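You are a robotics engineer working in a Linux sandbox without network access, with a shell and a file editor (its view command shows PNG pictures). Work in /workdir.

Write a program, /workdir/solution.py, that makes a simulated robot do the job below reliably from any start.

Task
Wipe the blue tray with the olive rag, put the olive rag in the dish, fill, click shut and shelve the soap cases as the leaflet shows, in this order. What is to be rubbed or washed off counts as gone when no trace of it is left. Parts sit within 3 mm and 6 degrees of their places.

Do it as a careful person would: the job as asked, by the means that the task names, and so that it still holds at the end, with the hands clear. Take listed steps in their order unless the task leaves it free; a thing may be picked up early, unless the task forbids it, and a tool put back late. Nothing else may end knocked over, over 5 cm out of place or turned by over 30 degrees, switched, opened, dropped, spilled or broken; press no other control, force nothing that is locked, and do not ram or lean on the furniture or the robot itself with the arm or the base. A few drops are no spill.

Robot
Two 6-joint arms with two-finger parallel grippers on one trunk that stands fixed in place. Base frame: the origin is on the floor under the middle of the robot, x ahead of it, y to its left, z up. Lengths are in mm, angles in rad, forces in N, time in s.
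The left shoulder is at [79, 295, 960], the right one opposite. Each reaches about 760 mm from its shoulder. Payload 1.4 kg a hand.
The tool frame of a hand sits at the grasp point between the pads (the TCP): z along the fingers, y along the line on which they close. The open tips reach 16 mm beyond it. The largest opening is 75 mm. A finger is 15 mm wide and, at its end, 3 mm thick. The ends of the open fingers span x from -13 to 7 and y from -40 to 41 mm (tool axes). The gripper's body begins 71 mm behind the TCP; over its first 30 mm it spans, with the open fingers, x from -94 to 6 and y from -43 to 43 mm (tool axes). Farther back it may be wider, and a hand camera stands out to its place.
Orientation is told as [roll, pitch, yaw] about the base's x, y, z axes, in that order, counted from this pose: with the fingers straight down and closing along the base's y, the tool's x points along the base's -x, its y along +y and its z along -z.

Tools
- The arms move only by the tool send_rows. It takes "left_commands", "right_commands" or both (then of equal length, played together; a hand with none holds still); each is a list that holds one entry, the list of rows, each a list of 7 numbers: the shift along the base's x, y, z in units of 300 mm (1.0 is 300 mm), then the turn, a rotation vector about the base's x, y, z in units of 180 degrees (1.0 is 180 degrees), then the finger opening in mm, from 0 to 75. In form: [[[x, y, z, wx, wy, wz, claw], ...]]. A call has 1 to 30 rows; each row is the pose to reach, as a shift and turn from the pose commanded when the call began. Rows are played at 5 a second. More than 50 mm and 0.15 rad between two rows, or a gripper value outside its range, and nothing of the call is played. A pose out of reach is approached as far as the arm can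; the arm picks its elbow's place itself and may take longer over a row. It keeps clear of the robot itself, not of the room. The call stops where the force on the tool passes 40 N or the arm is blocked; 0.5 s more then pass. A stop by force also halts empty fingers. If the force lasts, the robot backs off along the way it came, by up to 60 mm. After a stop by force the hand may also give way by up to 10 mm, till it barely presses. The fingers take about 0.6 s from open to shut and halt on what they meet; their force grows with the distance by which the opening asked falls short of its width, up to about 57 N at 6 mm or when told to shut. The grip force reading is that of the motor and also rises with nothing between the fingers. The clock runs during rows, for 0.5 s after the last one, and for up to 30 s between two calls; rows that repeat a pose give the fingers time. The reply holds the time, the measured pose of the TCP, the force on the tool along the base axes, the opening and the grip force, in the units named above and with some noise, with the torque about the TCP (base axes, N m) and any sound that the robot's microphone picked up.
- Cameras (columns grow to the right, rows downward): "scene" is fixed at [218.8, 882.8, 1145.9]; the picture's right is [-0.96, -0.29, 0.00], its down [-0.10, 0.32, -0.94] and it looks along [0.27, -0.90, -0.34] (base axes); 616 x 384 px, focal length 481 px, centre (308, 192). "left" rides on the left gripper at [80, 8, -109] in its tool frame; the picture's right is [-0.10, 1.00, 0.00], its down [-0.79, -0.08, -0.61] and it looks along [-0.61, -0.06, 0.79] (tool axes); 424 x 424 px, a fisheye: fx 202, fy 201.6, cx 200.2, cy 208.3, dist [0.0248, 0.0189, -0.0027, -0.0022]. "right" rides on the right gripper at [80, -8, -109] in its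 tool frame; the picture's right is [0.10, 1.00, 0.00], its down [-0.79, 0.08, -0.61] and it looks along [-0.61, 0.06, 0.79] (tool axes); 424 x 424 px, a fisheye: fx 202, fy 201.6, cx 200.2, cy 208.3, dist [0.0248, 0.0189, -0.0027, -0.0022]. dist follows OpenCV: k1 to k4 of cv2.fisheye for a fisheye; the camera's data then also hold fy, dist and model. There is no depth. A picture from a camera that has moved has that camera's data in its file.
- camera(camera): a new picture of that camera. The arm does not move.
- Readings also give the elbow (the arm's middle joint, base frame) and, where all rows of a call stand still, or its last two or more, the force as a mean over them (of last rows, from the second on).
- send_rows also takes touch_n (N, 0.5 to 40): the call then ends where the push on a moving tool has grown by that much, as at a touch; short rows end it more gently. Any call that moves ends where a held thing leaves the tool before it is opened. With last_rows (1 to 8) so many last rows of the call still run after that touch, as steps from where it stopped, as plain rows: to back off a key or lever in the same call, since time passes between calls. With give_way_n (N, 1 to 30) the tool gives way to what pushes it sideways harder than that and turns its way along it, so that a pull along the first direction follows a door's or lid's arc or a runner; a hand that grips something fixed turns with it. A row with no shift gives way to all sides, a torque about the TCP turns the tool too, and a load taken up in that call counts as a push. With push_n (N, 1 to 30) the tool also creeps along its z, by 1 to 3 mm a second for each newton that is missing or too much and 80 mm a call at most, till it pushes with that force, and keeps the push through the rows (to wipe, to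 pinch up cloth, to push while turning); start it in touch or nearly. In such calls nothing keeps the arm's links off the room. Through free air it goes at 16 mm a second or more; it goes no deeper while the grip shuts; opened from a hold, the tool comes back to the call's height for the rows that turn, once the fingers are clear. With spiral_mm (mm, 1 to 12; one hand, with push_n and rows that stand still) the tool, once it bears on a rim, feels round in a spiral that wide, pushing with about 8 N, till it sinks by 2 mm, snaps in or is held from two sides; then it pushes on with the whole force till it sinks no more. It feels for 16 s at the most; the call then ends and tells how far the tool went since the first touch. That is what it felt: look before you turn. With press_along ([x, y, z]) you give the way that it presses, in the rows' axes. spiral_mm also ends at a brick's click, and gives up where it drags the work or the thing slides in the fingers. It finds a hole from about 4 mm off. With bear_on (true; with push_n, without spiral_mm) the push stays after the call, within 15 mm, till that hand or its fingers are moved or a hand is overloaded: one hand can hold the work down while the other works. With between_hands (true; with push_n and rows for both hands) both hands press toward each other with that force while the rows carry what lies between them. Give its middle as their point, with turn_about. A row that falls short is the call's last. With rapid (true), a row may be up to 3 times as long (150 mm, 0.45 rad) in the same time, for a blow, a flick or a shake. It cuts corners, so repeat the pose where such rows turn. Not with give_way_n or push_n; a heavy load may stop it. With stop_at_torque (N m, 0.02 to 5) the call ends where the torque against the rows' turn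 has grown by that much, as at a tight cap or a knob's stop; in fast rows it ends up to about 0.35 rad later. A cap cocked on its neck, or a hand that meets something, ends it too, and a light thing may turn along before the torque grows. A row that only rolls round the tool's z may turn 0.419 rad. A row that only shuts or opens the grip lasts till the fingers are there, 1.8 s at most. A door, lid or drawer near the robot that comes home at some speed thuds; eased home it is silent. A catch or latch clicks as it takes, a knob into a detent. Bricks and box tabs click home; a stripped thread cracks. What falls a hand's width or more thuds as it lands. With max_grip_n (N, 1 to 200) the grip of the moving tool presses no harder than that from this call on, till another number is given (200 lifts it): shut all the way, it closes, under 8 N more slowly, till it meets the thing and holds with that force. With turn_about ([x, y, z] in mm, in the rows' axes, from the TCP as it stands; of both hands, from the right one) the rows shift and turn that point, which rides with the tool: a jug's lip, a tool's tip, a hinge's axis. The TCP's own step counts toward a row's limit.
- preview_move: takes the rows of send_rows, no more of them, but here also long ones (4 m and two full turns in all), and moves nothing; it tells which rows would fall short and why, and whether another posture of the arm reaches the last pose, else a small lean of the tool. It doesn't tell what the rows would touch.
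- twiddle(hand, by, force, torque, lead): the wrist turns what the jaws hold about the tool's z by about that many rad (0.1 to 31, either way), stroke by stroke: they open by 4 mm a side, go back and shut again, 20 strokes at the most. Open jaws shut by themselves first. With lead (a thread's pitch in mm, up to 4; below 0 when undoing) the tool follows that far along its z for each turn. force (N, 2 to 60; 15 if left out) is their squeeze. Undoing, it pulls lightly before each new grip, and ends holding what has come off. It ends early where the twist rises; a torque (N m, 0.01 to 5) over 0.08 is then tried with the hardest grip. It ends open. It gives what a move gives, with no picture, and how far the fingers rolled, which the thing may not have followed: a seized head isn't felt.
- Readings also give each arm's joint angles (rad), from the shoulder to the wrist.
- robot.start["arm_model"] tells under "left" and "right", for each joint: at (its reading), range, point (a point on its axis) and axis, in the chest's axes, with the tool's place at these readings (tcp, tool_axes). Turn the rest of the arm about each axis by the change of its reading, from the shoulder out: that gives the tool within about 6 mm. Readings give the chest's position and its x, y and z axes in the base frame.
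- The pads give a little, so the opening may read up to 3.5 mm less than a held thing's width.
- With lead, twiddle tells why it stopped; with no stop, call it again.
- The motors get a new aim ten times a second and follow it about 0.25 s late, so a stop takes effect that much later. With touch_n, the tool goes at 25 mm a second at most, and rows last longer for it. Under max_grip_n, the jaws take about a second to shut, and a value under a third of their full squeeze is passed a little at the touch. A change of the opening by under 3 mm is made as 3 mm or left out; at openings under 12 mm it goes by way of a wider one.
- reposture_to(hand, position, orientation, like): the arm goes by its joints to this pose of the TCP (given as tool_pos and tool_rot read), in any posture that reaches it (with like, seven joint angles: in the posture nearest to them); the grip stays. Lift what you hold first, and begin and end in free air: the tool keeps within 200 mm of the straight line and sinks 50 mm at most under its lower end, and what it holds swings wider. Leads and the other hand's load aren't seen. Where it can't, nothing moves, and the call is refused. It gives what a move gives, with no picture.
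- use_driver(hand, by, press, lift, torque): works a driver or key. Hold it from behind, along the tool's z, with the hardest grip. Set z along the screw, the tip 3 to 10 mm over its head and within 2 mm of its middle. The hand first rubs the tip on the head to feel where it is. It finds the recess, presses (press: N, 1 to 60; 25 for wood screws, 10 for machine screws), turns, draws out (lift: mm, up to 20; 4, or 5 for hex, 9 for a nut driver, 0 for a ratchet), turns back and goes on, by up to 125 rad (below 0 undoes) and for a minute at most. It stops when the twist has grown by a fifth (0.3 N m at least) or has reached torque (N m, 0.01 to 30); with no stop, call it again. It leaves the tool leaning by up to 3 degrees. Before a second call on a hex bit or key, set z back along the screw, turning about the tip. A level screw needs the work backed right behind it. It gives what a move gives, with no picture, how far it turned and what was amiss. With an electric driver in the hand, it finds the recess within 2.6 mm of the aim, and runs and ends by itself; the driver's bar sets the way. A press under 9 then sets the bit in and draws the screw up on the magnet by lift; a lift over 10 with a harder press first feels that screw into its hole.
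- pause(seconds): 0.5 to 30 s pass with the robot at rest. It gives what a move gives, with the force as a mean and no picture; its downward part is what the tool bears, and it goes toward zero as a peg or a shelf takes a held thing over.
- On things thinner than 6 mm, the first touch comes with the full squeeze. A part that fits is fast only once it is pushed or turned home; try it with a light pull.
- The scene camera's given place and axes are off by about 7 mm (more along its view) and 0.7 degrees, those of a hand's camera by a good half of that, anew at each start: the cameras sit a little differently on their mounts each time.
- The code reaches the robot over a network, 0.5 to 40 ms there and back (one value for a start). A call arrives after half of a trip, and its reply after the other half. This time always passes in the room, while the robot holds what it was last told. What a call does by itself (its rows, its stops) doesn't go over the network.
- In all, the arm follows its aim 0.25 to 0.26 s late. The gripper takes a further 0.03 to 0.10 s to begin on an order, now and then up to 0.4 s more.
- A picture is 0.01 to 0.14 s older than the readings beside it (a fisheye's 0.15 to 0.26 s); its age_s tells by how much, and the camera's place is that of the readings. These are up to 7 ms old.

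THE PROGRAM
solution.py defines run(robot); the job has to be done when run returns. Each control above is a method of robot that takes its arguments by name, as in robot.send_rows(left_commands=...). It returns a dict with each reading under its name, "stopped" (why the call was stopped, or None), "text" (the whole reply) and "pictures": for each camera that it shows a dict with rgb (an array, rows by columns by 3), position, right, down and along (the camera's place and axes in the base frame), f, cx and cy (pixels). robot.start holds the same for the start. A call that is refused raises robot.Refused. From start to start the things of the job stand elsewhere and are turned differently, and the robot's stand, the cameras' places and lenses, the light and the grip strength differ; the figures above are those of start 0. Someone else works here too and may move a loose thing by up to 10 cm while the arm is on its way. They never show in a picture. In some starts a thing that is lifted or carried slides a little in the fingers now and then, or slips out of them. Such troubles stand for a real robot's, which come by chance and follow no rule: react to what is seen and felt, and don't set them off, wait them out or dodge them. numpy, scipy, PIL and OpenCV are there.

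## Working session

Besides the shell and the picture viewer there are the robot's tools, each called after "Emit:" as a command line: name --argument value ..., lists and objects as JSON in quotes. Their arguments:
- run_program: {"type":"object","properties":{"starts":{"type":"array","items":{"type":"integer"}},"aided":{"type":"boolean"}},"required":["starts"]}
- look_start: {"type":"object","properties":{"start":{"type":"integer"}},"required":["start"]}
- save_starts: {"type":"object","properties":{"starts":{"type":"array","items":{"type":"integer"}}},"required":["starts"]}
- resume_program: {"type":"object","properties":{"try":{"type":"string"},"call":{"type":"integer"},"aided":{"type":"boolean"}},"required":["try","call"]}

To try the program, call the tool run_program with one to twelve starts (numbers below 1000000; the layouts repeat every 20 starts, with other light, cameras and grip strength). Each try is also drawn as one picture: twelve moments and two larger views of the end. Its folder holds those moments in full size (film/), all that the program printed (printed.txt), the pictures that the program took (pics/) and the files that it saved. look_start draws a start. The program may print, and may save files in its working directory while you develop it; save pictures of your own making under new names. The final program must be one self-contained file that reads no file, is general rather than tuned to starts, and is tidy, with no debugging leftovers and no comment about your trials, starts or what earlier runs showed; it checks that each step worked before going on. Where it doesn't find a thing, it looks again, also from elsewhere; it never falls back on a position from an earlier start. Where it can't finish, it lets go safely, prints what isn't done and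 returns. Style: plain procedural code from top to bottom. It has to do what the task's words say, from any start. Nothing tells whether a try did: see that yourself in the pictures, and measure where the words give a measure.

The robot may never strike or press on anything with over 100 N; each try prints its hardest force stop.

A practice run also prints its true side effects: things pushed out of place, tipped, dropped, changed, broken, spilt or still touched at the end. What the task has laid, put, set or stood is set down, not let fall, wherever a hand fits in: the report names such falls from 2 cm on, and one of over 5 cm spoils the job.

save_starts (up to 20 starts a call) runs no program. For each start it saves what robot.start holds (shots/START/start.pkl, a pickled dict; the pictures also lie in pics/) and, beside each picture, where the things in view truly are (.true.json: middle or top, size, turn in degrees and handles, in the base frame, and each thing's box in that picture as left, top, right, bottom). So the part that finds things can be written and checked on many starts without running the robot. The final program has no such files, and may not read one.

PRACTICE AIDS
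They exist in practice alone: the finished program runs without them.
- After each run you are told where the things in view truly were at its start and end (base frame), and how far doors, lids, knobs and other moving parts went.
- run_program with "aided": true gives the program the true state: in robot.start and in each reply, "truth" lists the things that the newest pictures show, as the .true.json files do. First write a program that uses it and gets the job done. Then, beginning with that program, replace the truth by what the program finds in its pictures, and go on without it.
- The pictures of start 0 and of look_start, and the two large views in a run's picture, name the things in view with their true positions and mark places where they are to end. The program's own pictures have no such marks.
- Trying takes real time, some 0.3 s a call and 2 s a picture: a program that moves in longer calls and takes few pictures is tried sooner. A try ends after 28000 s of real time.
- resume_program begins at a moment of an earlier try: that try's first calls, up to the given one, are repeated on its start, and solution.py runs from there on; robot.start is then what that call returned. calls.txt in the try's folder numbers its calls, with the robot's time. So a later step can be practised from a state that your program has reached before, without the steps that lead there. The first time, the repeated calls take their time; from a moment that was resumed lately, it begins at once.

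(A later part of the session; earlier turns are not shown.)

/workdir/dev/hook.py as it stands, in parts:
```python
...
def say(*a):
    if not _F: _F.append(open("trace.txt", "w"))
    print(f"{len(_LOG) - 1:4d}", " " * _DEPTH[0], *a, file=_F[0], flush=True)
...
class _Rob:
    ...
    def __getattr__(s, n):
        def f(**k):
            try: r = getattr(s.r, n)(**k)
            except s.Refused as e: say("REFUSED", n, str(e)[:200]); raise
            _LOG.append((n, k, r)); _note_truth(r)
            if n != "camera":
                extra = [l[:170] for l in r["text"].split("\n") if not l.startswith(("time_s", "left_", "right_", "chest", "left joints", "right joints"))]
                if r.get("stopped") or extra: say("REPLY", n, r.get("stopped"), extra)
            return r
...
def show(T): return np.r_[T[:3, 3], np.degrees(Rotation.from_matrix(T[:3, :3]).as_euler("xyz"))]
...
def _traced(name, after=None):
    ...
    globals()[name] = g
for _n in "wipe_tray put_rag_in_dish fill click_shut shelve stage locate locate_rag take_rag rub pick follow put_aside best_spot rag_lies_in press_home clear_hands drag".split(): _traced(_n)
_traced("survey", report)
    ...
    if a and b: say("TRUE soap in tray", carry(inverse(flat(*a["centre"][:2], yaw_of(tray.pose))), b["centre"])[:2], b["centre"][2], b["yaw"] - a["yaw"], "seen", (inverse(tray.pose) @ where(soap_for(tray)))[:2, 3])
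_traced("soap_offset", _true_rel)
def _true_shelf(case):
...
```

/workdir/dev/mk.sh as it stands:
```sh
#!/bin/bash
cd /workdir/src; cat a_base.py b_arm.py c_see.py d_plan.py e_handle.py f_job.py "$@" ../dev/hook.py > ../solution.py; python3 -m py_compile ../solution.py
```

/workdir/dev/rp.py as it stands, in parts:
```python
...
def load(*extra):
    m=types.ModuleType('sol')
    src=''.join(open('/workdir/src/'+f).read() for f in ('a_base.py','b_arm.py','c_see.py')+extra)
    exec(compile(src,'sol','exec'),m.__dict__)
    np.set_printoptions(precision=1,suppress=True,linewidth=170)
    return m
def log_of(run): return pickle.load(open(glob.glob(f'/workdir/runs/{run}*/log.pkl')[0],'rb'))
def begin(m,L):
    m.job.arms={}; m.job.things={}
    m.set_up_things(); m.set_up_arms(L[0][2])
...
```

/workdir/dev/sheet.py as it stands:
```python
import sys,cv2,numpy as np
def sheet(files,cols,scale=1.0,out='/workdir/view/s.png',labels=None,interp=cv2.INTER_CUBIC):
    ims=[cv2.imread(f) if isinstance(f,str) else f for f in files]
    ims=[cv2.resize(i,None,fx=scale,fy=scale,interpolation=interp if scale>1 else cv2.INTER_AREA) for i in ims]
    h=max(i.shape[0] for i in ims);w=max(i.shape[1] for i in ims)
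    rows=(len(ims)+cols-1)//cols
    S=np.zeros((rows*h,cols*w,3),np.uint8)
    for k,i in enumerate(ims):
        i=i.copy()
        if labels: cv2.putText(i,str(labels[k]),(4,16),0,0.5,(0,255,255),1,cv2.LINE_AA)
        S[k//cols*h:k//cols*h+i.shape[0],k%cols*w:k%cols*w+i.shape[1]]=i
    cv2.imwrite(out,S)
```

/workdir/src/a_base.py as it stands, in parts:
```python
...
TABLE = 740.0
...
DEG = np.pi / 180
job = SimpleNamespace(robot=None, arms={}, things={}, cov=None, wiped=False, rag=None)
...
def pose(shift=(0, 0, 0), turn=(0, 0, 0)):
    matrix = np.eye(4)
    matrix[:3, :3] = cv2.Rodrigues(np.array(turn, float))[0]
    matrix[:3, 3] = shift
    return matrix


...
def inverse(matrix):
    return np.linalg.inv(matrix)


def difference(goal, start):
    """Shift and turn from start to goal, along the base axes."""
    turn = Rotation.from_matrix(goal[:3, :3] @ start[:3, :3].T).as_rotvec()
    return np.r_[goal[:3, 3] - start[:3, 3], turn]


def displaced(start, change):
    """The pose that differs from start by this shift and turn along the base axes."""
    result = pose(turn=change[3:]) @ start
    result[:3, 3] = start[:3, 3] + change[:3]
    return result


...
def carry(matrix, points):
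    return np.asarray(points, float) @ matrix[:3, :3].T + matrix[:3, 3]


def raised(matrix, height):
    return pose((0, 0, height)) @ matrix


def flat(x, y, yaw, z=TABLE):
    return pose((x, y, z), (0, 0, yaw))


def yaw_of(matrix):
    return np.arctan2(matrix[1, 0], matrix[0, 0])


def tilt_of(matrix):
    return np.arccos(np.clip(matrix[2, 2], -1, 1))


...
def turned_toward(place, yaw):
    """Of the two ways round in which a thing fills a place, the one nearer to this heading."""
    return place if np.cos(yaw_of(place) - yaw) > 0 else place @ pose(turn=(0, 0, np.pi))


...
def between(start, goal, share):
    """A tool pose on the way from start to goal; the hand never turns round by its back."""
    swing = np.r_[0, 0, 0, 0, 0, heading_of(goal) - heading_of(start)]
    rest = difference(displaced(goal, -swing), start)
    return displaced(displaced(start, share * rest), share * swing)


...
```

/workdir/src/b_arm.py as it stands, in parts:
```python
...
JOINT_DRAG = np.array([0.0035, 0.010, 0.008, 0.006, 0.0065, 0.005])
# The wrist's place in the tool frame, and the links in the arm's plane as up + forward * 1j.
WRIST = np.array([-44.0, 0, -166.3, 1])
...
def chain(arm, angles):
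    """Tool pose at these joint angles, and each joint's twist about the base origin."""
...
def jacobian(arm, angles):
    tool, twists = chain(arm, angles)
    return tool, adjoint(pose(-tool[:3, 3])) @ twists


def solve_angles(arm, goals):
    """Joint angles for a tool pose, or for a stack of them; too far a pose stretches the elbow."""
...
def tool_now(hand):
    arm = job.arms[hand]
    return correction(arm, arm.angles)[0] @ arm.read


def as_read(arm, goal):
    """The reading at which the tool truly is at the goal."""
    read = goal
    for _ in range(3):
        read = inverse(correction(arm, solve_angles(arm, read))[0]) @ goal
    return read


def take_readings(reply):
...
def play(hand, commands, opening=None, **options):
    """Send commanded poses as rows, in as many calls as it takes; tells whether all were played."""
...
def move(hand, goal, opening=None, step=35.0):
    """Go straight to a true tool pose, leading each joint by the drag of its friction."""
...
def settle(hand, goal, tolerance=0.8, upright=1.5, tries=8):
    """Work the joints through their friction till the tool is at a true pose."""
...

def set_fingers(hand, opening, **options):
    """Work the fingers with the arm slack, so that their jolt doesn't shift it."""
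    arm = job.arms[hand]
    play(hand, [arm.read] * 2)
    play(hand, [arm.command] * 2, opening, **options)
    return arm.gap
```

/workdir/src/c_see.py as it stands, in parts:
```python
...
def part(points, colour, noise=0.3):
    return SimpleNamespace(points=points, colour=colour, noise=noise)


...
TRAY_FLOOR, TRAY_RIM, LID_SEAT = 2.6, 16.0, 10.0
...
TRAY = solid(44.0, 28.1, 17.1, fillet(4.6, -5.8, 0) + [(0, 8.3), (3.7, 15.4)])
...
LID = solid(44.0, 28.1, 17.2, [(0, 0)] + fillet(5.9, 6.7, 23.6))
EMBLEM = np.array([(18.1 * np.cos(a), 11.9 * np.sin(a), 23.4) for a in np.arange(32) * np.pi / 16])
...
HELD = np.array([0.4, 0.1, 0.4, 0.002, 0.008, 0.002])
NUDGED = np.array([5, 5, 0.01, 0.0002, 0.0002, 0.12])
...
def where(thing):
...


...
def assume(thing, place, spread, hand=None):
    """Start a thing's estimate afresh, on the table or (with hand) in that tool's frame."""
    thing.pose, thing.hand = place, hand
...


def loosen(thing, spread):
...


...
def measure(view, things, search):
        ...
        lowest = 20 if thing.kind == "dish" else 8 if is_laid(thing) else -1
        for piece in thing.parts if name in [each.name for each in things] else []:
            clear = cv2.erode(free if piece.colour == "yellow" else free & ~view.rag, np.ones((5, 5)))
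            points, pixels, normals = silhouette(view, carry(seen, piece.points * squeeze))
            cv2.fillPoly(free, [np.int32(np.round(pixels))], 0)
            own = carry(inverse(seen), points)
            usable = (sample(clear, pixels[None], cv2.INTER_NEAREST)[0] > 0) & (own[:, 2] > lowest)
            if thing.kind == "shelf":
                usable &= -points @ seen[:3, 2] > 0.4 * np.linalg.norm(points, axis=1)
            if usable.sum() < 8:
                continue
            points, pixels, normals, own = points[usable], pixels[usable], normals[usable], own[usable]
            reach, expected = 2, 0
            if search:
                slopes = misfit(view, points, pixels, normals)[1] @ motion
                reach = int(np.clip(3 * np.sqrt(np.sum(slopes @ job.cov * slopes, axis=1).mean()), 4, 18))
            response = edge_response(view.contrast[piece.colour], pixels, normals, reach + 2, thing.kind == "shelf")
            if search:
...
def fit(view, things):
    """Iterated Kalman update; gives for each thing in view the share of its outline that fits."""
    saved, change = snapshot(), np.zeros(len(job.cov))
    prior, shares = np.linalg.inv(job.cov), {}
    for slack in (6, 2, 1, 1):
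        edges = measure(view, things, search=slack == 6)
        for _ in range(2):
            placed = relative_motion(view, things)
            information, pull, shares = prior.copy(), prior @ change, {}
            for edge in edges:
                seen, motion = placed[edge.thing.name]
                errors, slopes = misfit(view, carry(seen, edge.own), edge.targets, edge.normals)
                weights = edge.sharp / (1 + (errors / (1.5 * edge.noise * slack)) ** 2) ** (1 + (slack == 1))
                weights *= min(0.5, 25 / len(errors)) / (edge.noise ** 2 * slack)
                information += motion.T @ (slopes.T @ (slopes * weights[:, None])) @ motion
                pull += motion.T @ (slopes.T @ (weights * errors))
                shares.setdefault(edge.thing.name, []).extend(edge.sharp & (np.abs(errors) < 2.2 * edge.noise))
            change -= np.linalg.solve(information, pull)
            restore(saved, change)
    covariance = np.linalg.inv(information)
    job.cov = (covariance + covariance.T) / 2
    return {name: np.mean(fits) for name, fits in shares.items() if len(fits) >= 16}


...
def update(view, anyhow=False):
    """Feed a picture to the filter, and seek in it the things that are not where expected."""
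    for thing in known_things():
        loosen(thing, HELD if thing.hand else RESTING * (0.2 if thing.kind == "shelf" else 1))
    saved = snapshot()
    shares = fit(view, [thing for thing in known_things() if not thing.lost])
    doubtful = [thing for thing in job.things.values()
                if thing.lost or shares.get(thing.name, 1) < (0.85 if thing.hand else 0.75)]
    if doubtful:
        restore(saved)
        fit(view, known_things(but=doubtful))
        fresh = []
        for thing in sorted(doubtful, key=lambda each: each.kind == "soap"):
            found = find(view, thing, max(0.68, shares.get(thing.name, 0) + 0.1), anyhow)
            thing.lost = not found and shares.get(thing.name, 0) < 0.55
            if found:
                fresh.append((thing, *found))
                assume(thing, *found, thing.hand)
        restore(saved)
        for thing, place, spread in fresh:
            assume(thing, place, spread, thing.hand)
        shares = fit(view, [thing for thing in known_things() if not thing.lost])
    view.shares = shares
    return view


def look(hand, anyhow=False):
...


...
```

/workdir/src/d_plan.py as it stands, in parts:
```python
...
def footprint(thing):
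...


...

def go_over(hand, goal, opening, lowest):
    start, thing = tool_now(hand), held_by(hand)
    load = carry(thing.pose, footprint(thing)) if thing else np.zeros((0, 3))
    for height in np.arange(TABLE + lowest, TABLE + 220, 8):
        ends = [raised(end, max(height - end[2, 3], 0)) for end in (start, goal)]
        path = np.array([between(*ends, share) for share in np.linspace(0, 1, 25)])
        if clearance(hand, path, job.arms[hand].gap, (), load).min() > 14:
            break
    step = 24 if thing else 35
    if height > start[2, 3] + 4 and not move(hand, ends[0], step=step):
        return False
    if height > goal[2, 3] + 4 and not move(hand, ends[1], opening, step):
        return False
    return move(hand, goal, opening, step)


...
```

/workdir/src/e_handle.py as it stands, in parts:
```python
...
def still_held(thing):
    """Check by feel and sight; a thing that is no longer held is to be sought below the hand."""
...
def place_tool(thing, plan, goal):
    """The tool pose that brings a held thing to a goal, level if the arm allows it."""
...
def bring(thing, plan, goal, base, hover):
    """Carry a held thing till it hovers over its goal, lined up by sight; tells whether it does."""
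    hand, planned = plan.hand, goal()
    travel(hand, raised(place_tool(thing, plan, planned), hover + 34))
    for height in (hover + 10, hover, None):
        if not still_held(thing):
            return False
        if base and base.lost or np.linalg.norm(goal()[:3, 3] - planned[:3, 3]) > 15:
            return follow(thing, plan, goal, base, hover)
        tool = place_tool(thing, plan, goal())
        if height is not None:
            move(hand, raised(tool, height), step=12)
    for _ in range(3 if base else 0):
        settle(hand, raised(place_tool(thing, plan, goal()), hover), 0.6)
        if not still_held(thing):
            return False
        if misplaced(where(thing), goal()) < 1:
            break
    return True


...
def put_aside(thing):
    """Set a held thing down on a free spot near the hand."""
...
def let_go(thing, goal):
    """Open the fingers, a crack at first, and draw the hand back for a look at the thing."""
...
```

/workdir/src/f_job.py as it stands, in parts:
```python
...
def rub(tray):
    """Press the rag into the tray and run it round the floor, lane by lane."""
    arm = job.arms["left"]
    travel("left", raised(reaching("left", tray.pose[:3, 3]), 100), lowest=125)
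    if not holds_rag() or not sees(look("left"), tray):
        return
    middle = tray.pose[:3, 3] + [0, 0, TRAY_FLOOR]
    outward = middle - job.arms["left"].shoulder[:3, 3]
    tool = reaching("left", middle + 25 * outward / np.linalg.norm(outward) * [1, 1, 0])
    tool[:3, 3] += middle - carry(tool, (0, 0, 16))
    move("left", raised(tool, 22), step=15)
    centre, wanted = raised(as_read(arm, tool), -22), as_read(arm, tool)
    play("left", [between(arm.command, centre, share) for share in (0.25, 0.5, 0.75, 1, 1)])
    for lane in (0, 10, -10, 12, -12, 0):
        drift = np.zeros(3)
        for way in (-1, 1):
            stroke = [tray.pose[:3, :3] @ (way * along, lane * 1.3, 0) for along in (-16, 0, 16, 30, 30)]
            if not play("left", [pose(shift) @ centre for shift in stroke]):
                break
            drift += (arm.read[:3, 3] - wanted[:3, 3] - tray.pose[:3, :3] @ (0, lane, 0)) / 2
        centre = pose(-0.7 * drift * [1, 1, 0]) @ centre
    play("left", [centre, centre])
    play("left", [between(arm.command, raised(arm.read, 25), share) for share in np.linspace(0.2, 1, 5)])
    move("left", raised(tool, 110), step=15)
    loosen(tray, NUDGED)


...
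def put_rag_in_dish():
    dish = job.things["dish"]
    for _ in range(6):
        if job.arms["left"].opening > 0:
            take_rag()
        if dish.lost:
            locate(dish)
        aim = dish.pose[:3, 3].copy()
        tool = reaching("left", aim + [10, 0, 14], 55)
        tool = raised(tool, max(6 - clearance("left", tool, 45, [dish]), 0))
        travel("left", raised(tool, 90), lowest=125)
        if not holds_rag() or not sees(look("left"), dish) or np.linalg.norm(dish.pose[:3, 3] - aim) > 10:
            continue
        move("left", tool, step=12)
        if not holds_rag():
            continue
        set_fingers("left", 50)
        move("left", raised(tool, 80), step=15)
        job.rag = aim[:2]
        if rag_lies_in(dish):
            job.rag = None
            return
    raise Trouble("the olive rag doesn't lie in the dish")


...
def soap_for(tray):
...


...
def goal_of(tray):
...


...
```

```bash
cd /workdir && cat > dev/fric.py <<'E'
import sys; sys.path.insert(0,'/workdir/dev')
import rp, numpy as np
from scipy.spatial.transform import Rotation
m=rp.load()
def calls(run):
    L=rp.log_of(run); rp.begin(m,L)
    for i,(n,k,r) in enumerate(L[1:],1):
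        if n=='camera': continue
        before={h:(a.read,a.angles) for h,a in m.job.arms.items()}
        m.take_readings(r)
        for h,arm in m.job.arms.items():
            if n=='reposture_to' and k['hand']==h:
                T=m.pose(k['position'])@m.pose(turn=(0,np.pi,0)); T[:3,:3]=Rotation.from_euler('xyz',k['orientation']).as_matrix()@T[:3,:3]; arm.command=T
            c=k.get(h+'_commands')
            if c:
                q=lambda T: m.solve_angles(arm,T)
                rows=[m.displaced(arm.command,np.array(x[:6])*([300]*3+[np.pi]*3)) for x in c[0]]
                old=arm.command; arm.command=rows[-1]
                yield dict(i=i,h=h,n=len(rows),q0=q(before[h][0]),c0=q(old),c=q(rows[-1]),cs=q(np.array(rows)),q1=q(arm.read),r=r,arm=arm,k=k)
if __name__=='__main__':
    np.set_printoptions(precision=1,suppress=True,linewidth=190,formatter={'float':lambda x:f'{x:5.1f}'})
    for d in calls(sys.argv[1]):
        if int(sys.argv[2])<=d['i']<=int(sys.argv[3]): print(d['i'],d['n'],'off',1000*(d['c']-d['q0']),'mv',1000*(d['q1']-d['q0']),'res',1000*(d['c']-d['q1']))
E
python3 dev/fric.py 013 309 326; python3 dev/fric.py 013 535 558
```

```text
309 3 off [  0.8  23.6   9.2 -29.9  -3.9   3.7] mv [  0.8  14.0  -4.3 -17.6   1.0   0.4] res [  0.0   9.6  13.5 -12.3  -4.9   3.4]
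311 2 off [ -0.0  15.3  -0.7   0.3  -0.1   9.2] mv [ -0.7  -0.2   1.7  -1.4   0.6   5.1] res [  0.7  15.5  -2.4   1.7  -0.7   4.1]
312 2 off [  0.0  17.7  -1.0   0.4 -10.4  -8.2] mv [ -0.0   8.2  -2.8   4.0  -2.7  -5.1] res [  0.1   9.5   1.8  -3.6  -7.6  -3.1]
313 2 off [  0.0   0.2 -11.6   0.1   0.0   8.9] mv [ -1.7  -1.0   0.2  -1.3  -3.0   1.0] res [  1.7   1.2 -11.7   1.4   3.0   7.9]
314 2 off [ -0.0   0.0  -0.0  -8.1 -10.2   0.0] mv [ -0.4  -3.8   5.3  -7.1  -6.7  -3.0] res [  0.4   3.8  -5.4  -0.9  -3.4   3.0]
316 2 off [ -0.0   0.1  -0.0   7.5  13.3   0.1] mv [ -1.2   4.3   8.0   1.6   6.3   1.8] res [  1.2  -4.2  -8.1   5.9   6.9  -1.8]
317 2 off [ -0.0 -18.4  -1.2 -11.2  -9.2   0.1] mv [ -0.6  -4.3  -2.3  -6.7  -9.0  -1.4] res [  0.6 -14.1   1.1  -4.5  -0.2   1.5]
318 2 off [  0.0 -13.4  -0.6   9.0  10.9  -0.0] mv [  0.1   2.8  -4.9   8.8   6.4   1.0] res [ -0.1 -16.3   4.3   0.3   4.4  -1.0]
319 2 off [  0.0 -17.6  -1.0   0.4   0.1   8.7] mv [  2.2  -1.3   0.1   1.8   1.4   5.0] res [ -2.2 -16.3  -1.0  -1.4  -1.3   3.7]
320 2 off [ -0.0   0.1 -13.2  -0.1  10.1 -10.4] mv [ -1.0  -2.6   3.3  -5.1   3.5  -9.4] res [  1.0   2.7 -16.5   5.0   6.6  -1.0]
321 2 off [  0.0  -0.0   0.1  -9.1  -9.2   9.0] mv [  1.9   1.1  -6.6  -2.8  -2.6   6.3] res [ -1.9  -1.1   6.7  -6.3  -6.6   2.7]
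322 2 off [  0.0   0.0   0.1  12.9  12.2  -6.5] mv [  1.7   0.4   2.6  13.8  12.1   0.2] res [ -1.7  -0.4  -2.5  -0.9   0.1  -6.6]
323 2 off [  0.0   0.1  -0.0 -15.9   0.1   6.2] mv [ -0.6   2.1   2.4 -14.9  -1.0  -0.4] res [  0.6  -2.0  -2.4  -1.0   1.1   6.5]
325 2 off [ -0.0 -15.1  -0.8  12.3 -14.7   0.0] mv [  0.5  -4.7   3.6   8.1  -7.6  -0.0] res [ -0.5 -10.5  -4.4   4.2  -7.1   0.1]
326 2 off [ -0.0   0.2 -14.2   0.1  -0.0  -6.3] mv [ -0.0   2.7  -8.6  -1.3   1.7  -3.2] res [  0.0  -2.5  -5.7   1.4  -1.7  -3.2]
535 2 off [ -0.0   0.3 -16.3   0.1  -9.7   0.1] mv [ -0.2   0.6  -1.9   2.3 -10.1  -1.7] res [  0.2  -0.3 -14.4  -2.2   0.3   1.8]
536 2 off [  0.0   0.4 -19.2   0.2  12.3  -0.1] mv [  1.1   2.0 -16.9  12.8   7.4  -1.0] res [ -1.1  -1.6  -2.4 -12.6   5.0   0.9]
537 2 off [  0.0   0.3  15.1 -15.9   9.2   6.9] mv [  1.7   0.7  13.3  -6.3   3.4   2.2] res [ -1.7  -0.4   1.8  -9.6   5.8   4.6]
538 2 off [ -6.8   0.5 -17.7   0.4 -13.0   0.2] mv [ -4.1  -0.7  -8.6   8.7 -12.0  -1.3] res [ -2.7   1.2  -9.1  -8.3  -0.9   1.5]
539 2 off [  0.0   0.1  -0.1 -14.6   8.9  -0.1] mv [  0.3   1.3   6.0 -10.4   7.4  -0.3] res [ -0.3  -1.1  -6.2  -4.2   1.5   0.2]
540 2 off [ -0.0   0.3 -14.0   0.1 -10.2   0.1] mv [  1.0  -3.0   6.9  -5.3 -10.9  -2.9] res [ -1.0   3.3 -20.9   5.5   0.8   3.0]
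542 2 off [  0.0   0.3 -18.5  11.3  10.2  10.2] mv [  1.1   2.3  -4.4   8.0   4.4   3.8] res [ -1.0  -2.0 -14.1   3.3   5.8   6.5]
543 2 off [  0.0   0.4 -18.3   0.2   9.6   6.6] mv [ -0.1  -0.4  -2.1   1.3   2.6   1.3] res [  0.1   0.8 -16.2  -1.0   7.0   5.3]
544 2 off [  0.0   0.4 -19.1   0.2  -0.0   0.0] mv [  0.5   0.1  -0.1  -0.0   0.1  -1.2] res [ -0.5   0.3 -19.0   0.2  -0.1   1.2]
545 2 off [ -0.0   0.5 -21.7   0.3   0.0  -0.0] mv [ -0.8  -1.1   1.3  -1.6  -1.0   0.6] res [  0.8   1.6 -23.0   1.8   1.0  -0.6]
546 2 off [  0.0   0.5 -23.3   0.2   0.1   6.8] mv [  0.2   2.3 -19.3   5.6   0.5   5.5] res [ -0.2  -1.8  -4.1  -5.4  -0.4   1.3]
547 2 off [  0.0   0.3  13.7   0.1   0.1  -8.6] mv [ -2.0  -0.6  21.9  -5.5   0.2  -6.0] res [  2.0   0.9  -8.2   5.6  -0.1  -2.6]
548 2 off [  5.7   0.5 -20.3   0.3   0.0  -0.1] mv [  5.0   0.6  -1.6   0.2   0.8   0.6] res [  0.8  -0.1 -18.7   0.0  -0.8  -0.7]
549 2 off [  0.0   0.7 -22.0   0.3  15.5  -0.2] mv [ -0.6   0.4 -12.9  12.8   7.5   0.5] res [  0.6   0.3  -9.1 -12.5   8.0  -0.7]
551 2 off [ -0.0   0.2  -0.2 -16.2 -13.0   0.1] mv [ -0.2   0.2  11.5 -13.3 -11.4  -2.3] res [  0.2  -0.0 -11.7  -2.9  -1.6   2.4]
552 2 off [  0.0   0.5 -18.3   0.3  11.2   7.7] mv [ -0.3   0.6  -1.1   2.0   3.8   5.7] res [  0.3  -0.1 -17.2  -1.7   7.4   2.0]
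553 2 off [ -0.0   0.6 -21.6   0.3  -0.1  -7.4] mv [ -0.9  -0.1 -12.3  10.1   0.1  -1.2] res [  0.9   0.7  -9.3  -9.8  -0.2  -6.2]
554 2 off [ -0.0   0.1  -0.1 -13.1  -9.7   0.0] mv [  0.2   0.9   0.3  -2.9  -5.4   1.3] res [ -0.2  -0.8  -0.4 -10.2  -4.3  -1.3]
555 2 off [ -0.0   0.1   0.0 -11.7   9.3  -7.4] mv [  0.0   0.5   1.4  -0.3   6.2  -4.3] res [ -0.0  -0.5  -1.4 -11.4   3.2  -3.1]
556 2 off [  0.0   0.3 -14.1   0.1  -9.7   7.5] mv [ -0.1  -1.8   2.6   2.4  -7.1   2.1] res [  0.1   2.1 -16.8  -2.4  -2.6   5.4]
557 2 off [  0.0   0.2  -0.2 -17.8  10.1  -0.1] mv [  0.0   1.2  -1.2  -0.2   9.5   0.1] res [ -0.0  -1.0   1.0 -17.6   0.6  -0.2]
558 2 off [  5.2   0.2  -0.2 -19.0   0.0  -0.0] mv [  1.2   1.9  -3.5  -1.3  -2.6   0.2] res [  4.0  -1.7   3.3 -17.8   2.6  -0.3]
```

```bash
cd /workdir && python3 - <<'E'
import sys; sys.path.insert(0,'dev')
import rp,numpy as np
np.set_printoptions(precision=4,suppress=True,linewidth=170)
L=rp.log_of('013')
R=[r for n,k,r in L[260:400] if n!='camera']
for key in ('left_tool_pos','left_tool_rot','left_joint angles','left_elbow','left_contact_force'):
    A=np.array([r[key] for r in R]); print(key,A.std(0),A[:3])
for i in range(534,550):
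    n,k,r=L[i]
    if n!='camera': print(i,r['left_joint angles'],r['left_tool_pos'],r['left_tool_rot'],r['time_s'])
print(L[541][2].keys())
E
```

```text
left_tool_pos [0.     0.     0.0481] [[301.3 401.4 951.2]
 [301.3 401.4 951.2]
 [301.3 401.4 951.2]]
left_tool_rot [0. 0. 0.] [[ 0.061  0.004 -0.071]
 [ 0.061  0.004 -0.071]
 [ 0.061  0.004 -0.071]]
left_joint angles [0. 0. 0. 0. 0. 0. 0.] [[-0.3    0.101  0.     1.836  1.187  1.628 -0.374]
 [-0.3    0.101  0.     1.836  1.187  1.628 -0.374]
 [-0.3    0.101  0.     1.836  1.187  1.628 -0.374]]
left_elbow [0. 0. 0.] [[ 104.1  314.  1222.8]
 [ 104.1  314.  1222.8]
 [ 104.1  314.  1222.8]]
left_contact_force [0.5637 0.4422 0.5632] [[ 0.2  0.5 -0.2]
 [ 0.4 -0.1 -0.8]
 [-0.9 -0.8 -1.6]]
534 [0.541, 1.11, 0.0, 0.904, 0.517, 1.854, 0.297] [596.5, 17.8, 807.9] [0.064, -0.664, -0.176] 638.3
535 [0.541, 1.11, 0.0, 0.904, 0.517, 1.845, 0.295] [595.8, 16.5, 807.7] [0.056, -0.66, -0.178] 639.2
536 [0.541, 1.114, 0.0, 0.885, 0.531, 1.85, 0.295] [597.2, 16.3, 811.3] [0.063, -0.664, -0.18] 640.2
537 [0.543, 1.114, 0.0, 0.901, 0.524, 1.854, 0.295] [595.0, 17.0, 807.0] [0.068, -0.658, -0.181] 641.1
538 [0.539, 1.112, 0.0, 0.892, 0.532, 1.843, 0.295] [595.8, 17.2, 809.2] [0.057, -0.655, -0.178] 642.0
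539 [0.539, 1.112, 0.0, 0.901, 0.518, 1.85, 0.295] [596.6, 17.9, 807.6] [0.063, -0.66, -0.178] 643.0
540 [0.541, 1.112, 0.0, 0.901, 0.518, 1.84, 0.293] [595.4, 16.0, 807.2] [0.054, -0.658, -0.182] 643.9
542 [0.541, 1.112, 0.0, 0.901, 0.524, 1.843, 0.297] [594.6, 16.4, 806.7] [0.058, -0.654, -0.18] 645.3
543 [0.541, 1.112, 0.0, 0.899, 0.524, 1.847, 0.297] [595.1, 16.6, 807.6] [0.059, -0.656, -0.178] 646.2
544 [0.541, 1.112, 0.0, 0.899, 0.524, 1.845, 0.297] [595.0, 16.4, 807.6] [0.06, -0.656, -0.18] 647.1
545 [0.541, 1.112, 0.0, 0.897, 0.525, 1.845, 0.297] [595.3, 16.6, 807.9] [0.058, -0.657, -0.178] 648.1
546 [0.541, 1.112, 0.0, 0.883, 0.527, 1.845, 0.302] [598.3, 14.5, 812.7] [0.049, -0.668, -0.168] 649.0
547 [0.539, 1.114, 0.0, 0.902, 0.522, 1.845, 0.295] [595.0, 18.2, 806.0] [0.061, -0.653, -0.178] 649.9
548 [0.545, 1.114, 0.0, 0.901, 0.524, 1.845, 0.297] [593.9, 15.5, 806.2] [0.061, -0.654, -0.182] 650.9
549 [0.543, 1.114, 0.0, 0.89, 0.534, 1.852, 0.295] [595.1, 16.6, 809.4] [0.068, -0.656, -0.181] 651.8
dict_keys(['stopped', 'text', 'taken', 'truth', 'pictures'])
```

```bash
cd /workdir && python3 - <<'E'
import sys; sys.path.insert(0,'dev')
import fric,numpy as np
m=fric.m
np.set_printoptions(precision=1,suppress=True,linewidth=190,formatter={'float':lambda x:f'{x:5.1f}'})
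for d in fric.calls('013'):
    if 534<=d['i']<=550:
        arm=d['arm']; T=m.chain(arm,arm.angles)[0]
        print(d['i'],m.difference(arm.read,T)*[1,1,1,1000,1000,1000],1000*(d['q1']-arm.angles),'cmd-q',1000*(d['c']-arm.angles))
E
```

```text
534 [  0.3   0.4  -0.1  -1.0  -1.0   0.2] [ -0.9  -1.6   4.1  -4.1  -0.6  -0.5] cmd-q [ -4.6   0.8 -12.6  -2.5  -0.6  -0.5]
535 [  0.2   0.4  -0.1  -1.4   0.3   0.1] [ -1.1  -1.0   2.2  -1.8  -1.6  -0.2] cmd-q [ -0.9  -1.3 -12.2  -4.0  -1.3   1.6]
536 [  0.0   0.2   0.5   0.3  -1.6  -0.5] [  0.1  -2.9   4.3  -3.0   0.7  -1.1] cmd-q [ -1.1  -4.5   2.0 -15.6   5.7  -0.3]
537 [  0.5  -0.1   0.9  -2.2  -2.4   1.3] [ -0.3  -2.2   1.6  -2.3   0.2   1.1] cmd-q [ -1.9  -2.6   3.4 -11.9   6.0   5.7]
538 [  0.0   0.1  -0.0  -0.9  -0.0  -0.2] [ -0.4  -0.9   2.0  -1.7  -0.9  -0.2] cmd-q [ -3.1   0.3  -7.1  -9.9  -1.8   1.3]
539 [ -0.2   0.1  -0.1   0.5   1.5  -0.5] [ -0.1   0.3  -1.0   1.9  -0.5  -0.4] cmd-q [ -0.4  -0.8  -7.1  -2.3   1.0  -0.2]
540 [ -0.2   0.7  -0.3  -0.3   0.6  -0.7] [ -1.1  -2.7   5.9  -3.4  -1.4  -1.3] cmd-q [ -2.1   0.6 -15.0   2.1  -0.7   1.6]
542 [ -0.0   0.2  -0.2   0.8  -0.1  -1.1] [ -0.1  -0.4   1.5  -1.4  -0.0  -1.6] cmd-q [ -1.1  -2.4 -12.6   1.9   5.8   4.9]
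543 [ -0.2   0.0  -0.1  -0.6   1.2  -0.8] [ -0.1  -0.7   1.4  -0.1  -1.4  -0.3] cmd-q [ -0.0   0.1 -14.8  -1.1   5.6   5.0]
544 [ -0.2   0.1  -0.1   1.6   0.2  -1.1] [  0.3  -0.7   1.3  -0.1   0.7  -1.5] cmd-q [ -0.1  -0.4 -17.7   0.1   0.6  -0.3]
545 [ -0.2   0.5  -0.4   0.4   0.3  -0.3] [ -0.5  -1.7   4.6  -2.7  -0.3  -0.9] cmd-q [  0.3  -0.1 -18.4  -0.9   0.7  -1.5]
546 [  0.0   0.3  -0.2   0.7   0.7   0.3] [ -0.3   0.6  -0.7   0.9   0.2  -0.3] cmd-q [ -0.5  -1.2  -4.7  -4.5  -0.2   1.0]
547 [ -0.2   0.4   0.3   0.1   0.5   1.1] [ -0.3  -2.0   2.2   0.4   0.4   0.7] cmd-q [  1.7  -1.1  -6.0   6.0   0.3  -1.9]
548 [  0.6   0.9   0.4   0.7  -1.4   1.5] [ -1.4  -1.4   1.6  -1.4   1.2  -0.7] cmd-q [ -0.6  -1.5 -17.1  -1.3   0.4  -1.4]
549 [  0.0   0.2   0.6   0.1  -0.5   2.4] [  0.1  -1.1  -0.3   1.4   1.8   1.8] cmd-q [  0.7  -0.8  -9.4 -11.1   9.7   1.1]
```

```bash
cd /workdir && python3 - <<'E'
import sys; sys.path.insert(0,'dev')
import fric,numpy as np
m=fric.m
np.set_printoptions(precision=2,suppress=True,linewidth=190)
for run in ('013','009'):
  X={'left':[],'right':[]}
  for d in fric.calls(run):
    arm,h,r=d['arm'],d['h'],d['r']
    if 'out of reach' in r['text']: continue
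    J=m.jacobian(arm,arm.angles)[1]
    w=np.r_[r[h+'_contact_force'],1000*np.array(r[h+'_torque'])]
    X[h].append(np.r_[d['c']-arm.angles,J.T@w/1000])
  for h in X:
    A=np.array(X[h]); K=[];R=[]
    for j in range(6):
        p=np.polyfit(A[:,j],-A[:,6+j],1); K.append(p[0]); R.append(np.std(np.polyval(p,A[:,j])+A[:,6+j]))
    print(run,h,len(A),'K',np.array(K),'res',np.array(R),'sd q',1000*A[:,:6].std(0))
    big=A[np.abs(A[:,7])>3]; 
    if len(big) and run=='013': print(np.c_[1000*big[::2,:6],big[::2,6:]])
E
```

```text
013 left 169 K [28.63 49.24 48.12 11.41  4.03  6.14] res [0.28 0.81 0.6  0.45 0.09 0.05] sd q [ 2.65 17.86 12.38 21.28  4.49  4.02]
[[  0.69  49.31  11.62 -47.68  -0.24  -1.94  -0.16  -3.41  -1.22   0.71   0.07  -0.  ]
 [ -1.21  26.94  24.68  74.46   3.09  -4.62  -0.36  -3.07  -2.6   -1.18   0.09   0.03]
 [ -1.94  58.59  24.07 -63.53  15.67   4.76  -0.26  -4.73  -2.28   0.16   0.13  -0.08]
 [ -1.94  85.71  30.41 -95.99  16.67   4.76   0.46  -6.08  -2.24   1.05  -0.05  -0.13]]
013 right 288 K [48.28 70.63 58.94  5.5   4.2   7.22] res [0.32 0.86 0.62 0.47 0.1  0.06] sd q [ 2.93 29.89 15.25 28.59  4.66  4.16]
[[  -1.43   54.19   15.96  -57.64    2.57    7.15   -0.     -3.32   -1.08    0.64   -0.06   -0.1 ]
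 [  -0.33   29.23   28.64  -48.55   -1.73    3.42    0.32   -3.02   -1.78   -0.25   -0.08    0.08]
 [  -0.33   53.48   33.22  -67.39   -4.73    5.42   -0.11   -5.39   -3.2    -0.54    0.07    0.07]
 [  -0.33   77.84   39.7   -86.22   -6.73    8.42    0.45   -5.56   -2.14    0.76   -0.06   -0.08]
 [  -0.33  105.14   46.23 -110.06   -8.73    8.42    0.07   -7.61   -2.64    1.32    0.17   -0.18]
 [  -0.33  124.3    58.86  -94.84  -15.73   10.42    0.04   -9.82   -4.39    0.48    0.22   -0.1 ]
 [  -0.33  148.3    66.48  -95.46  -20.73   12.42    0.88  -11.73   -5.18    0.57    0.12   -0.13]
 [  -0.07   71.72   27.87  -63.82   -5.05    5.97    0.42   -4.71   -1.74    0.55    0.08   -0.09]
 [  -2.07  102.44   29.78  -92.46  -10.05    5.97    0.99   -6.54   -1.95    1.14    0.01   -0.06]
 [  -7.07  123.76   45.34 -133.33  -17.05    9.97    1.56   -9.58   -3.02    1.44    0.02   -0.15]
 [ -11.07  152.62   43.48 -152.34  -19.05   14.97    1.87  -12.07   -4.47    1.09    0.1    -0.16]
 [   1.51   26.15   28.75  -43.73   -0.      1.42   -0.01   -3.13   -1.78   -0.21   -0.01    0.01]
 [   1.51   52.81   38.89  -74.53   -0.      1.42   -0.14   -5.47   -2.43    0.42    0.03    0.  ]
 [   1.51   80.47   40.17 -101.46   -0.      0.42   -0.08   -6.93   -3.13    0.46   -0.03    0.04]]
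009 left 137 K [36.55 42.38 45.83 17.83  6.41  4.76] res [0.32 1.15 0.95 0.57 0.11 0.04] sd q [ 4.22 21.74 20.3  32.39  5.51  5.97]
009 right 25 K [22.31 -1.38 18.67 -7.61  1.29  3.47] res [0.24 0.34 0.56 0.47 0.11 0.03] sd q [ 3.37 12.02  7.44  4.98  2.62  4.13]
```

```bash
cd /workdir && python3 - <<'E'
import sys,glob,cv2
sys.path.insert(0,'dev')
from sheet import sheet
ns=[87,256,293,217]
fs=[f for f in sorted(glob.glob('runs/013_start5/ov*.jpg')) if int(f[-8:-4]) in ns]
sheet([cv2.convertScaleAbs(cv2.imread(f)[:640],alpha=1.3) for f in fs],2,0.9,labels=[f[-8:-4] for f in fs])
E
```

```text
(no output)
```

View /workdir/view/s.png

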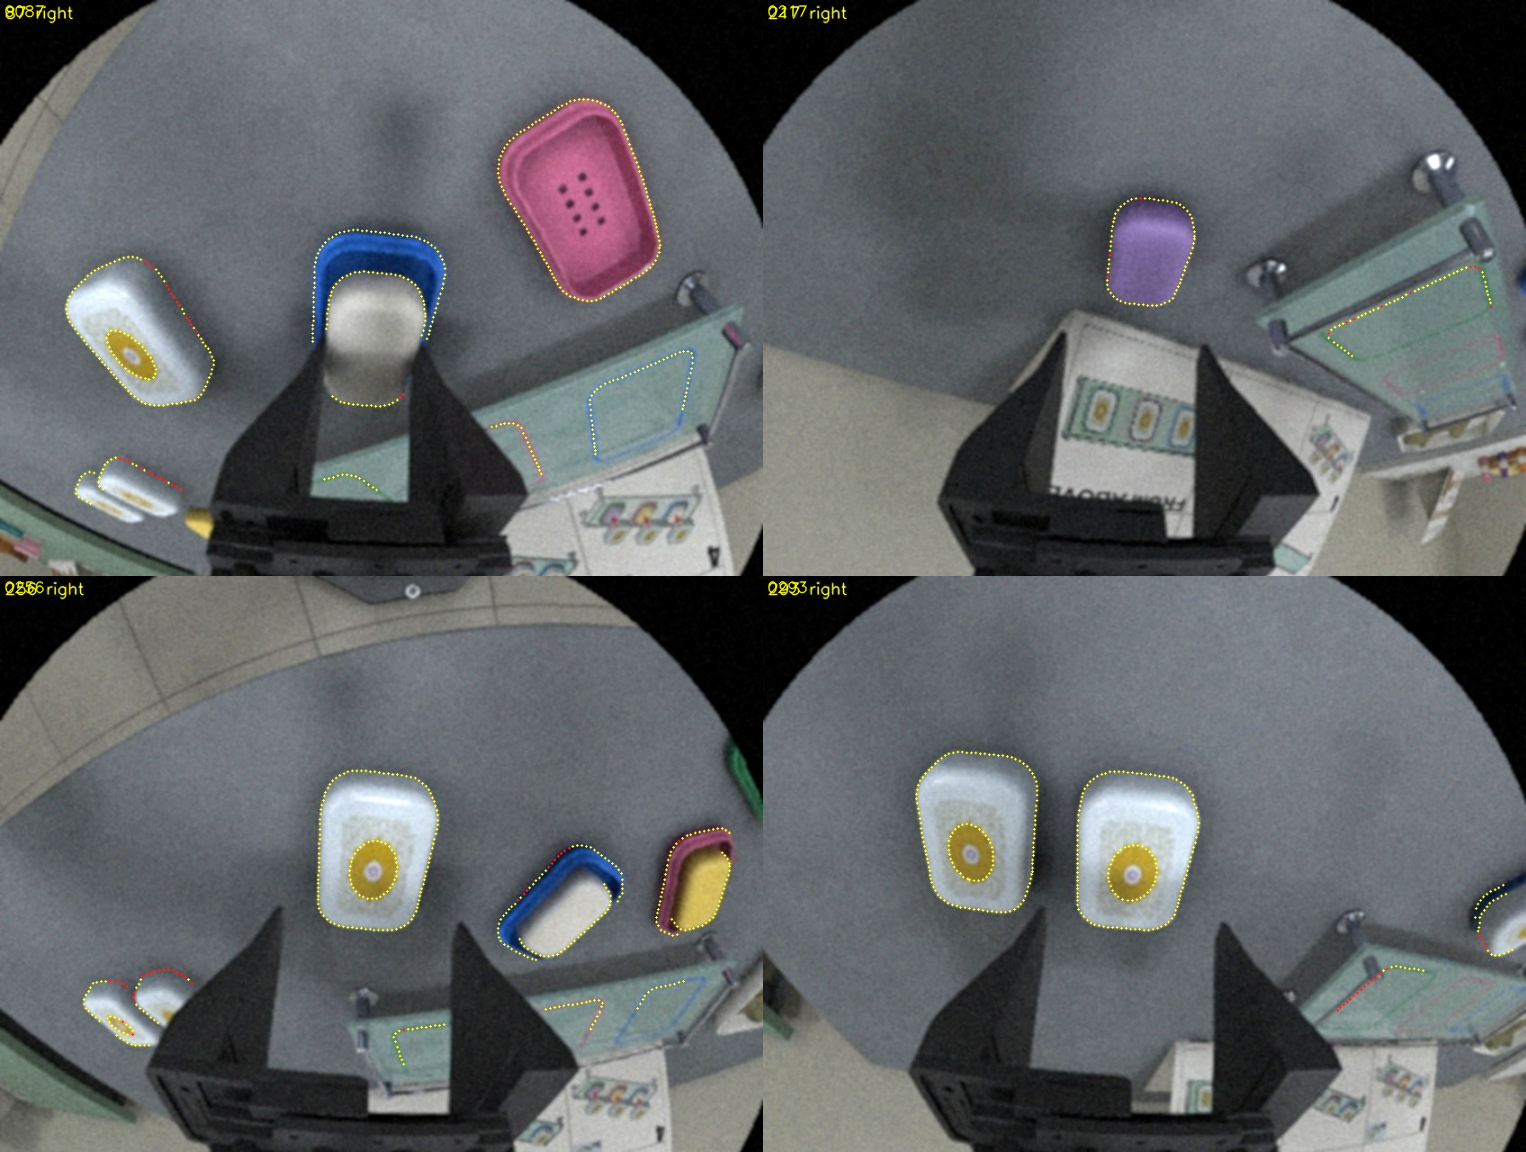

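View /workdir/runs/013_start5/film.png

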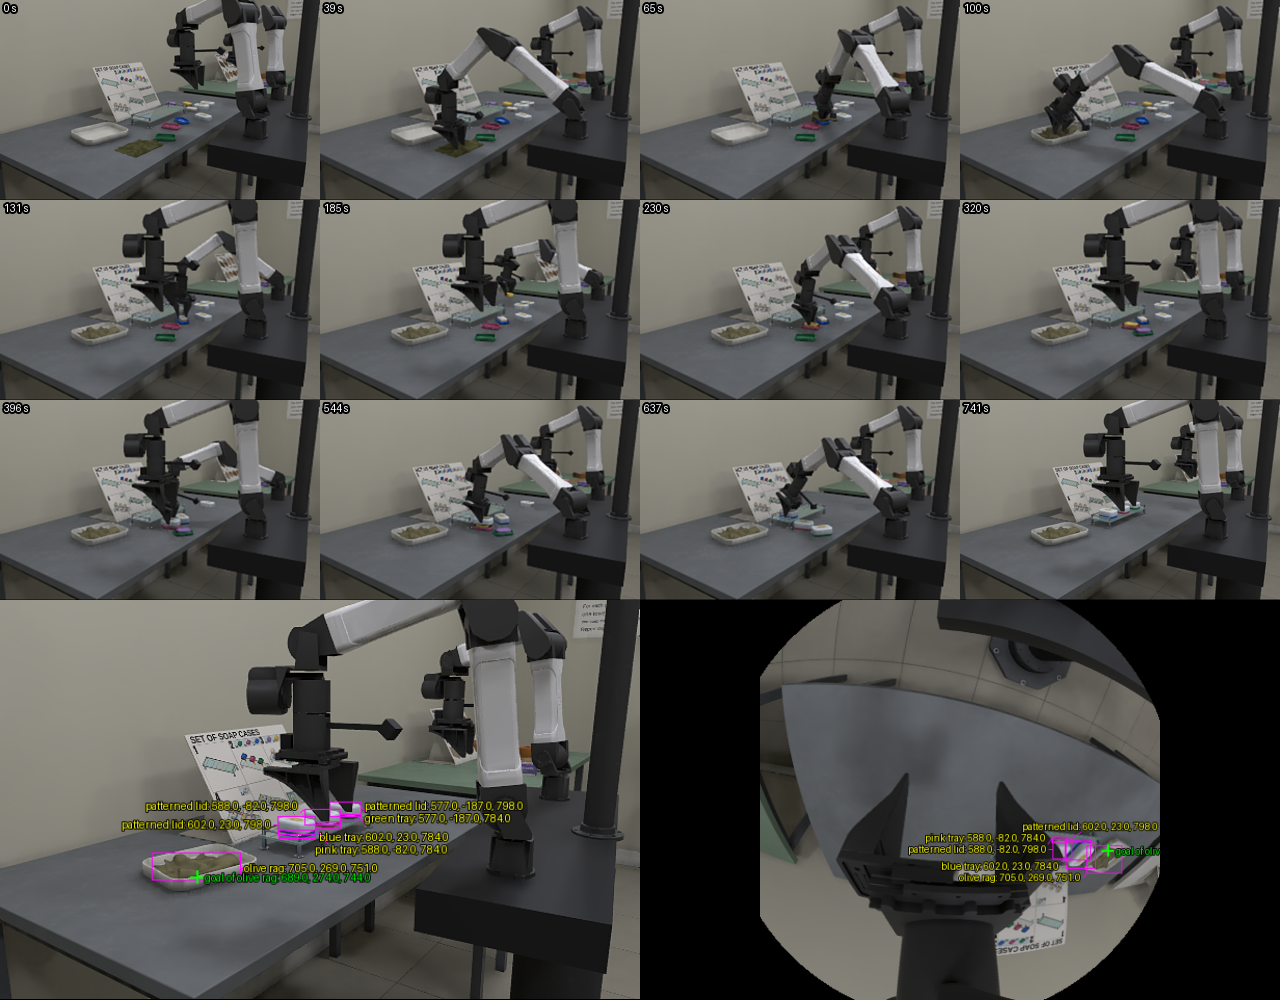

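```bash
cd /workdir && cat > dev/ed.py <<'E'
def sub(f,a,b):
    p='/workdir/src/'+f; s=open(p).read(); assert s.count(a)==1,(f,s.count(a),a); open(p,'w').write(s.replace(a,b))
def func(f,name,text):
    """replace top-level def name by text"""
    import re
    p='/workdir/src/'+f; s=open(p).read(); a=s.index('def '+name+'(')
    m=re.search(r'\n\n\n(?=\S)',s[a:]); b=a+m.start() if m else len(s.rstrip('\n'))
    open(p,'w').write(s[:a]+text.strip('\n')+s[b:] if text else s[:a]+s[b+3:])
E
python3 - <<'E'
import sys; sys.path.insert(0,'dev')
from ed import *
sub('b_arm.py','''# The wrist's place in the tool frame''','''JOINT_STIFFNESS = 1000 * np.array([80, 80, 80, 10, 10, 10])
# The wrist's place in the tool frame''')
sub('b_arm.py','''def set_fingers(''','''def pushing(arm, read, point, newtons):
    """The command at which the soft joints, held at this reading, push a point of the tool straight down."""
    angles, force = solve_angles(arm, read), np.array([0, 0, -newtons])
    tool, twists = chain(arm, angles)
    give = twists.T @ np.r_[force, np.cross(carry(tool, point), force)] / JOINT_STIFFNESS
    return read @ inverse(tool) @ chain(arm, angles + give)[0]


def set_fingers(''')
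sub('c_see.py','''                usable &= -points @ seen[:3, 2] > 0.4 * np.linalg.norm(points, axis=1)
''','''                over_rail = abs(inverse(seen)[1, 3]) > 150
                usable &= -points @ seen[:3, 2] > (0.6 if over_rail else 0.3) * np.linalg.norm(points, axis=1)
''')
sub('c_see.py','''for name, fits in shares.items() if len(fits) >= 16}''','''for name, fits in shares.items() if len(fits) >= (80 if name == "shelf" else 16)}''')
sub('c_see.py','shares.get(thing.name, 0) < 0.55\n','shares.get(thing.name, 0) < 0.4\n')
sub('d_plan.py','''        ends = [raised(end, max(height - end[2, 3], 0)) for end in (start, goal)]
''','''        ends = [within_reach(hand, raised(end, height - end[2, 3])) if height > end[2, 3] else end
                for end in (start, goal)]
''')
sub('d_plan.py','''def go_over(''','''def within_reach(hand, tool):
    """The tool pose, drawn toward the shoulder as far as the arm needs to reach it."""
    arm = job.arms[hand]
    back = (arm.shoulder[:3, 3] - tool[:3, 3]) * [1, 1, 0]
    for _ in range(20):
        if solve_angles(arm, tool)[2] > 0.45:
            break
        tool = pose(5 * back / np.linalg.norm(back)) @ tool
    return tool


def go_over(''')
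sub('e_handle.py','''        settle(hand, raised(place_tool(thing, plan, goal()), hover), 0.6)''','''        settle(hand, raised(place_tool(thing, plan, goal()), hover), 0.65, 2)''')
func('f_job.py','press_home','''
def lid_gap(lid, tray):
    """Lower a held lid till it rests lightly; how far above its seat its highest edge then stays."""
    arm = job.arms[lid.hand]
    play(lid.hand, [pushing(arm, arm.read, lid.pose[:3, 3], 2.5)] * 3)
    loosen(lid, HELD * 2)
    loosen(tray, NUDGED / 4)
    look(lid.hand)
    return carry(where(lid), footprint(lid))[:, 2].max() - TABLE - LID_SEAT


def snaps(lid):
    """Press a held lid down, harder and harder, till its snap is heard."""
    arm = job.arms[lid.hand]
    rest, heard = arm.read, False
    for newtons in range(6, 37, 3):
        played = play(lid.hand, [pushing(arm, rest, lid.pose[:3, 3], newtons)] * 3, max_grip_n=20)
        heard = "snap" in arm.heard
        if heard or not played or np.linalg.norm(arm.read[:3, 3] - rest[:3, 3]) > 12:
            break
    play(lid.hand, [between(arm.command, arm.read, share) for share in (0.25, 0.5, 0.75, 1)])
    return heard


def press_home(lid, plan, goal, tray):
    """Fit a held lid over its tray's lip and snap it on; the two are a case from then on."""
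    hand = plan.hand
    for attempt in range(5):
        if not bring(lid, plan, goal, tray, 11):
            return
        move(hand, place_tool(lid, plan, goal()), step=3)
        if lid_gap(lid, tray) < 2.8 + 0.5 * attempt and snaps(lid):
            del job.things[lid.name], job.things[soap_for(tray).name]
            up = [0, 0, LID_SEAT]
            tray.kind, tray.hull = "case", np.vstack([TRAY, LID + up])
            tray.parts = [part(EMBLEM + up, "yellow", noise=0.5), part(LID + up, "white"), *tray.parts]
            assume(tray, lid.pose @ pose((0, 0, -LID_SEAT)), NUDGED, hand)
            return let_go(tray, flat(0, 0, 0))
        move(hand, raised(tool_now(hand), 30), step=10)
        loosen(tray, NUDGED)
        if not still_held(lid):
            return
        if tilt_of(lid.pose @ plan.grip) > 10 * DEG:
            break
    put_aside(lid)
''')
sub('f_job.py','''    centre, wanted = raised(as_read(arm, tool), -22), as_read(arm, tool)
''','''    wanted = raised(as_read(arm, tool), 5)
    centre = pushing(arm, wanted, (0, 0, 16), 5)
''')
sub('f_job.py','aim + [10, 0, 14]','aim + [4, 0, 14]')
sub('../dev/hook.py','press_home clear_hands','press_home snaps clear_hands')
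sub('../dev/hook.py','_traced("soap_offset"','''_traced("lid_gap", lambda l, t: say("LID vs seat", show(inverse(turned_toward(goal_of(t), yaw_of(where(l)))) @ where(l)), "F", job.arms[l.hand].force))
_traced("soap_offset"''')
sub('../dev/hook.py','''say("REPLY", n, r.get("stopped"), extra)''','''say("REPLY", n, r.get("stopped"), extra, r["left_contact_force"], r["right_contact_force"])''')
E
dev/mk.sh
```

```text
(no output)
```

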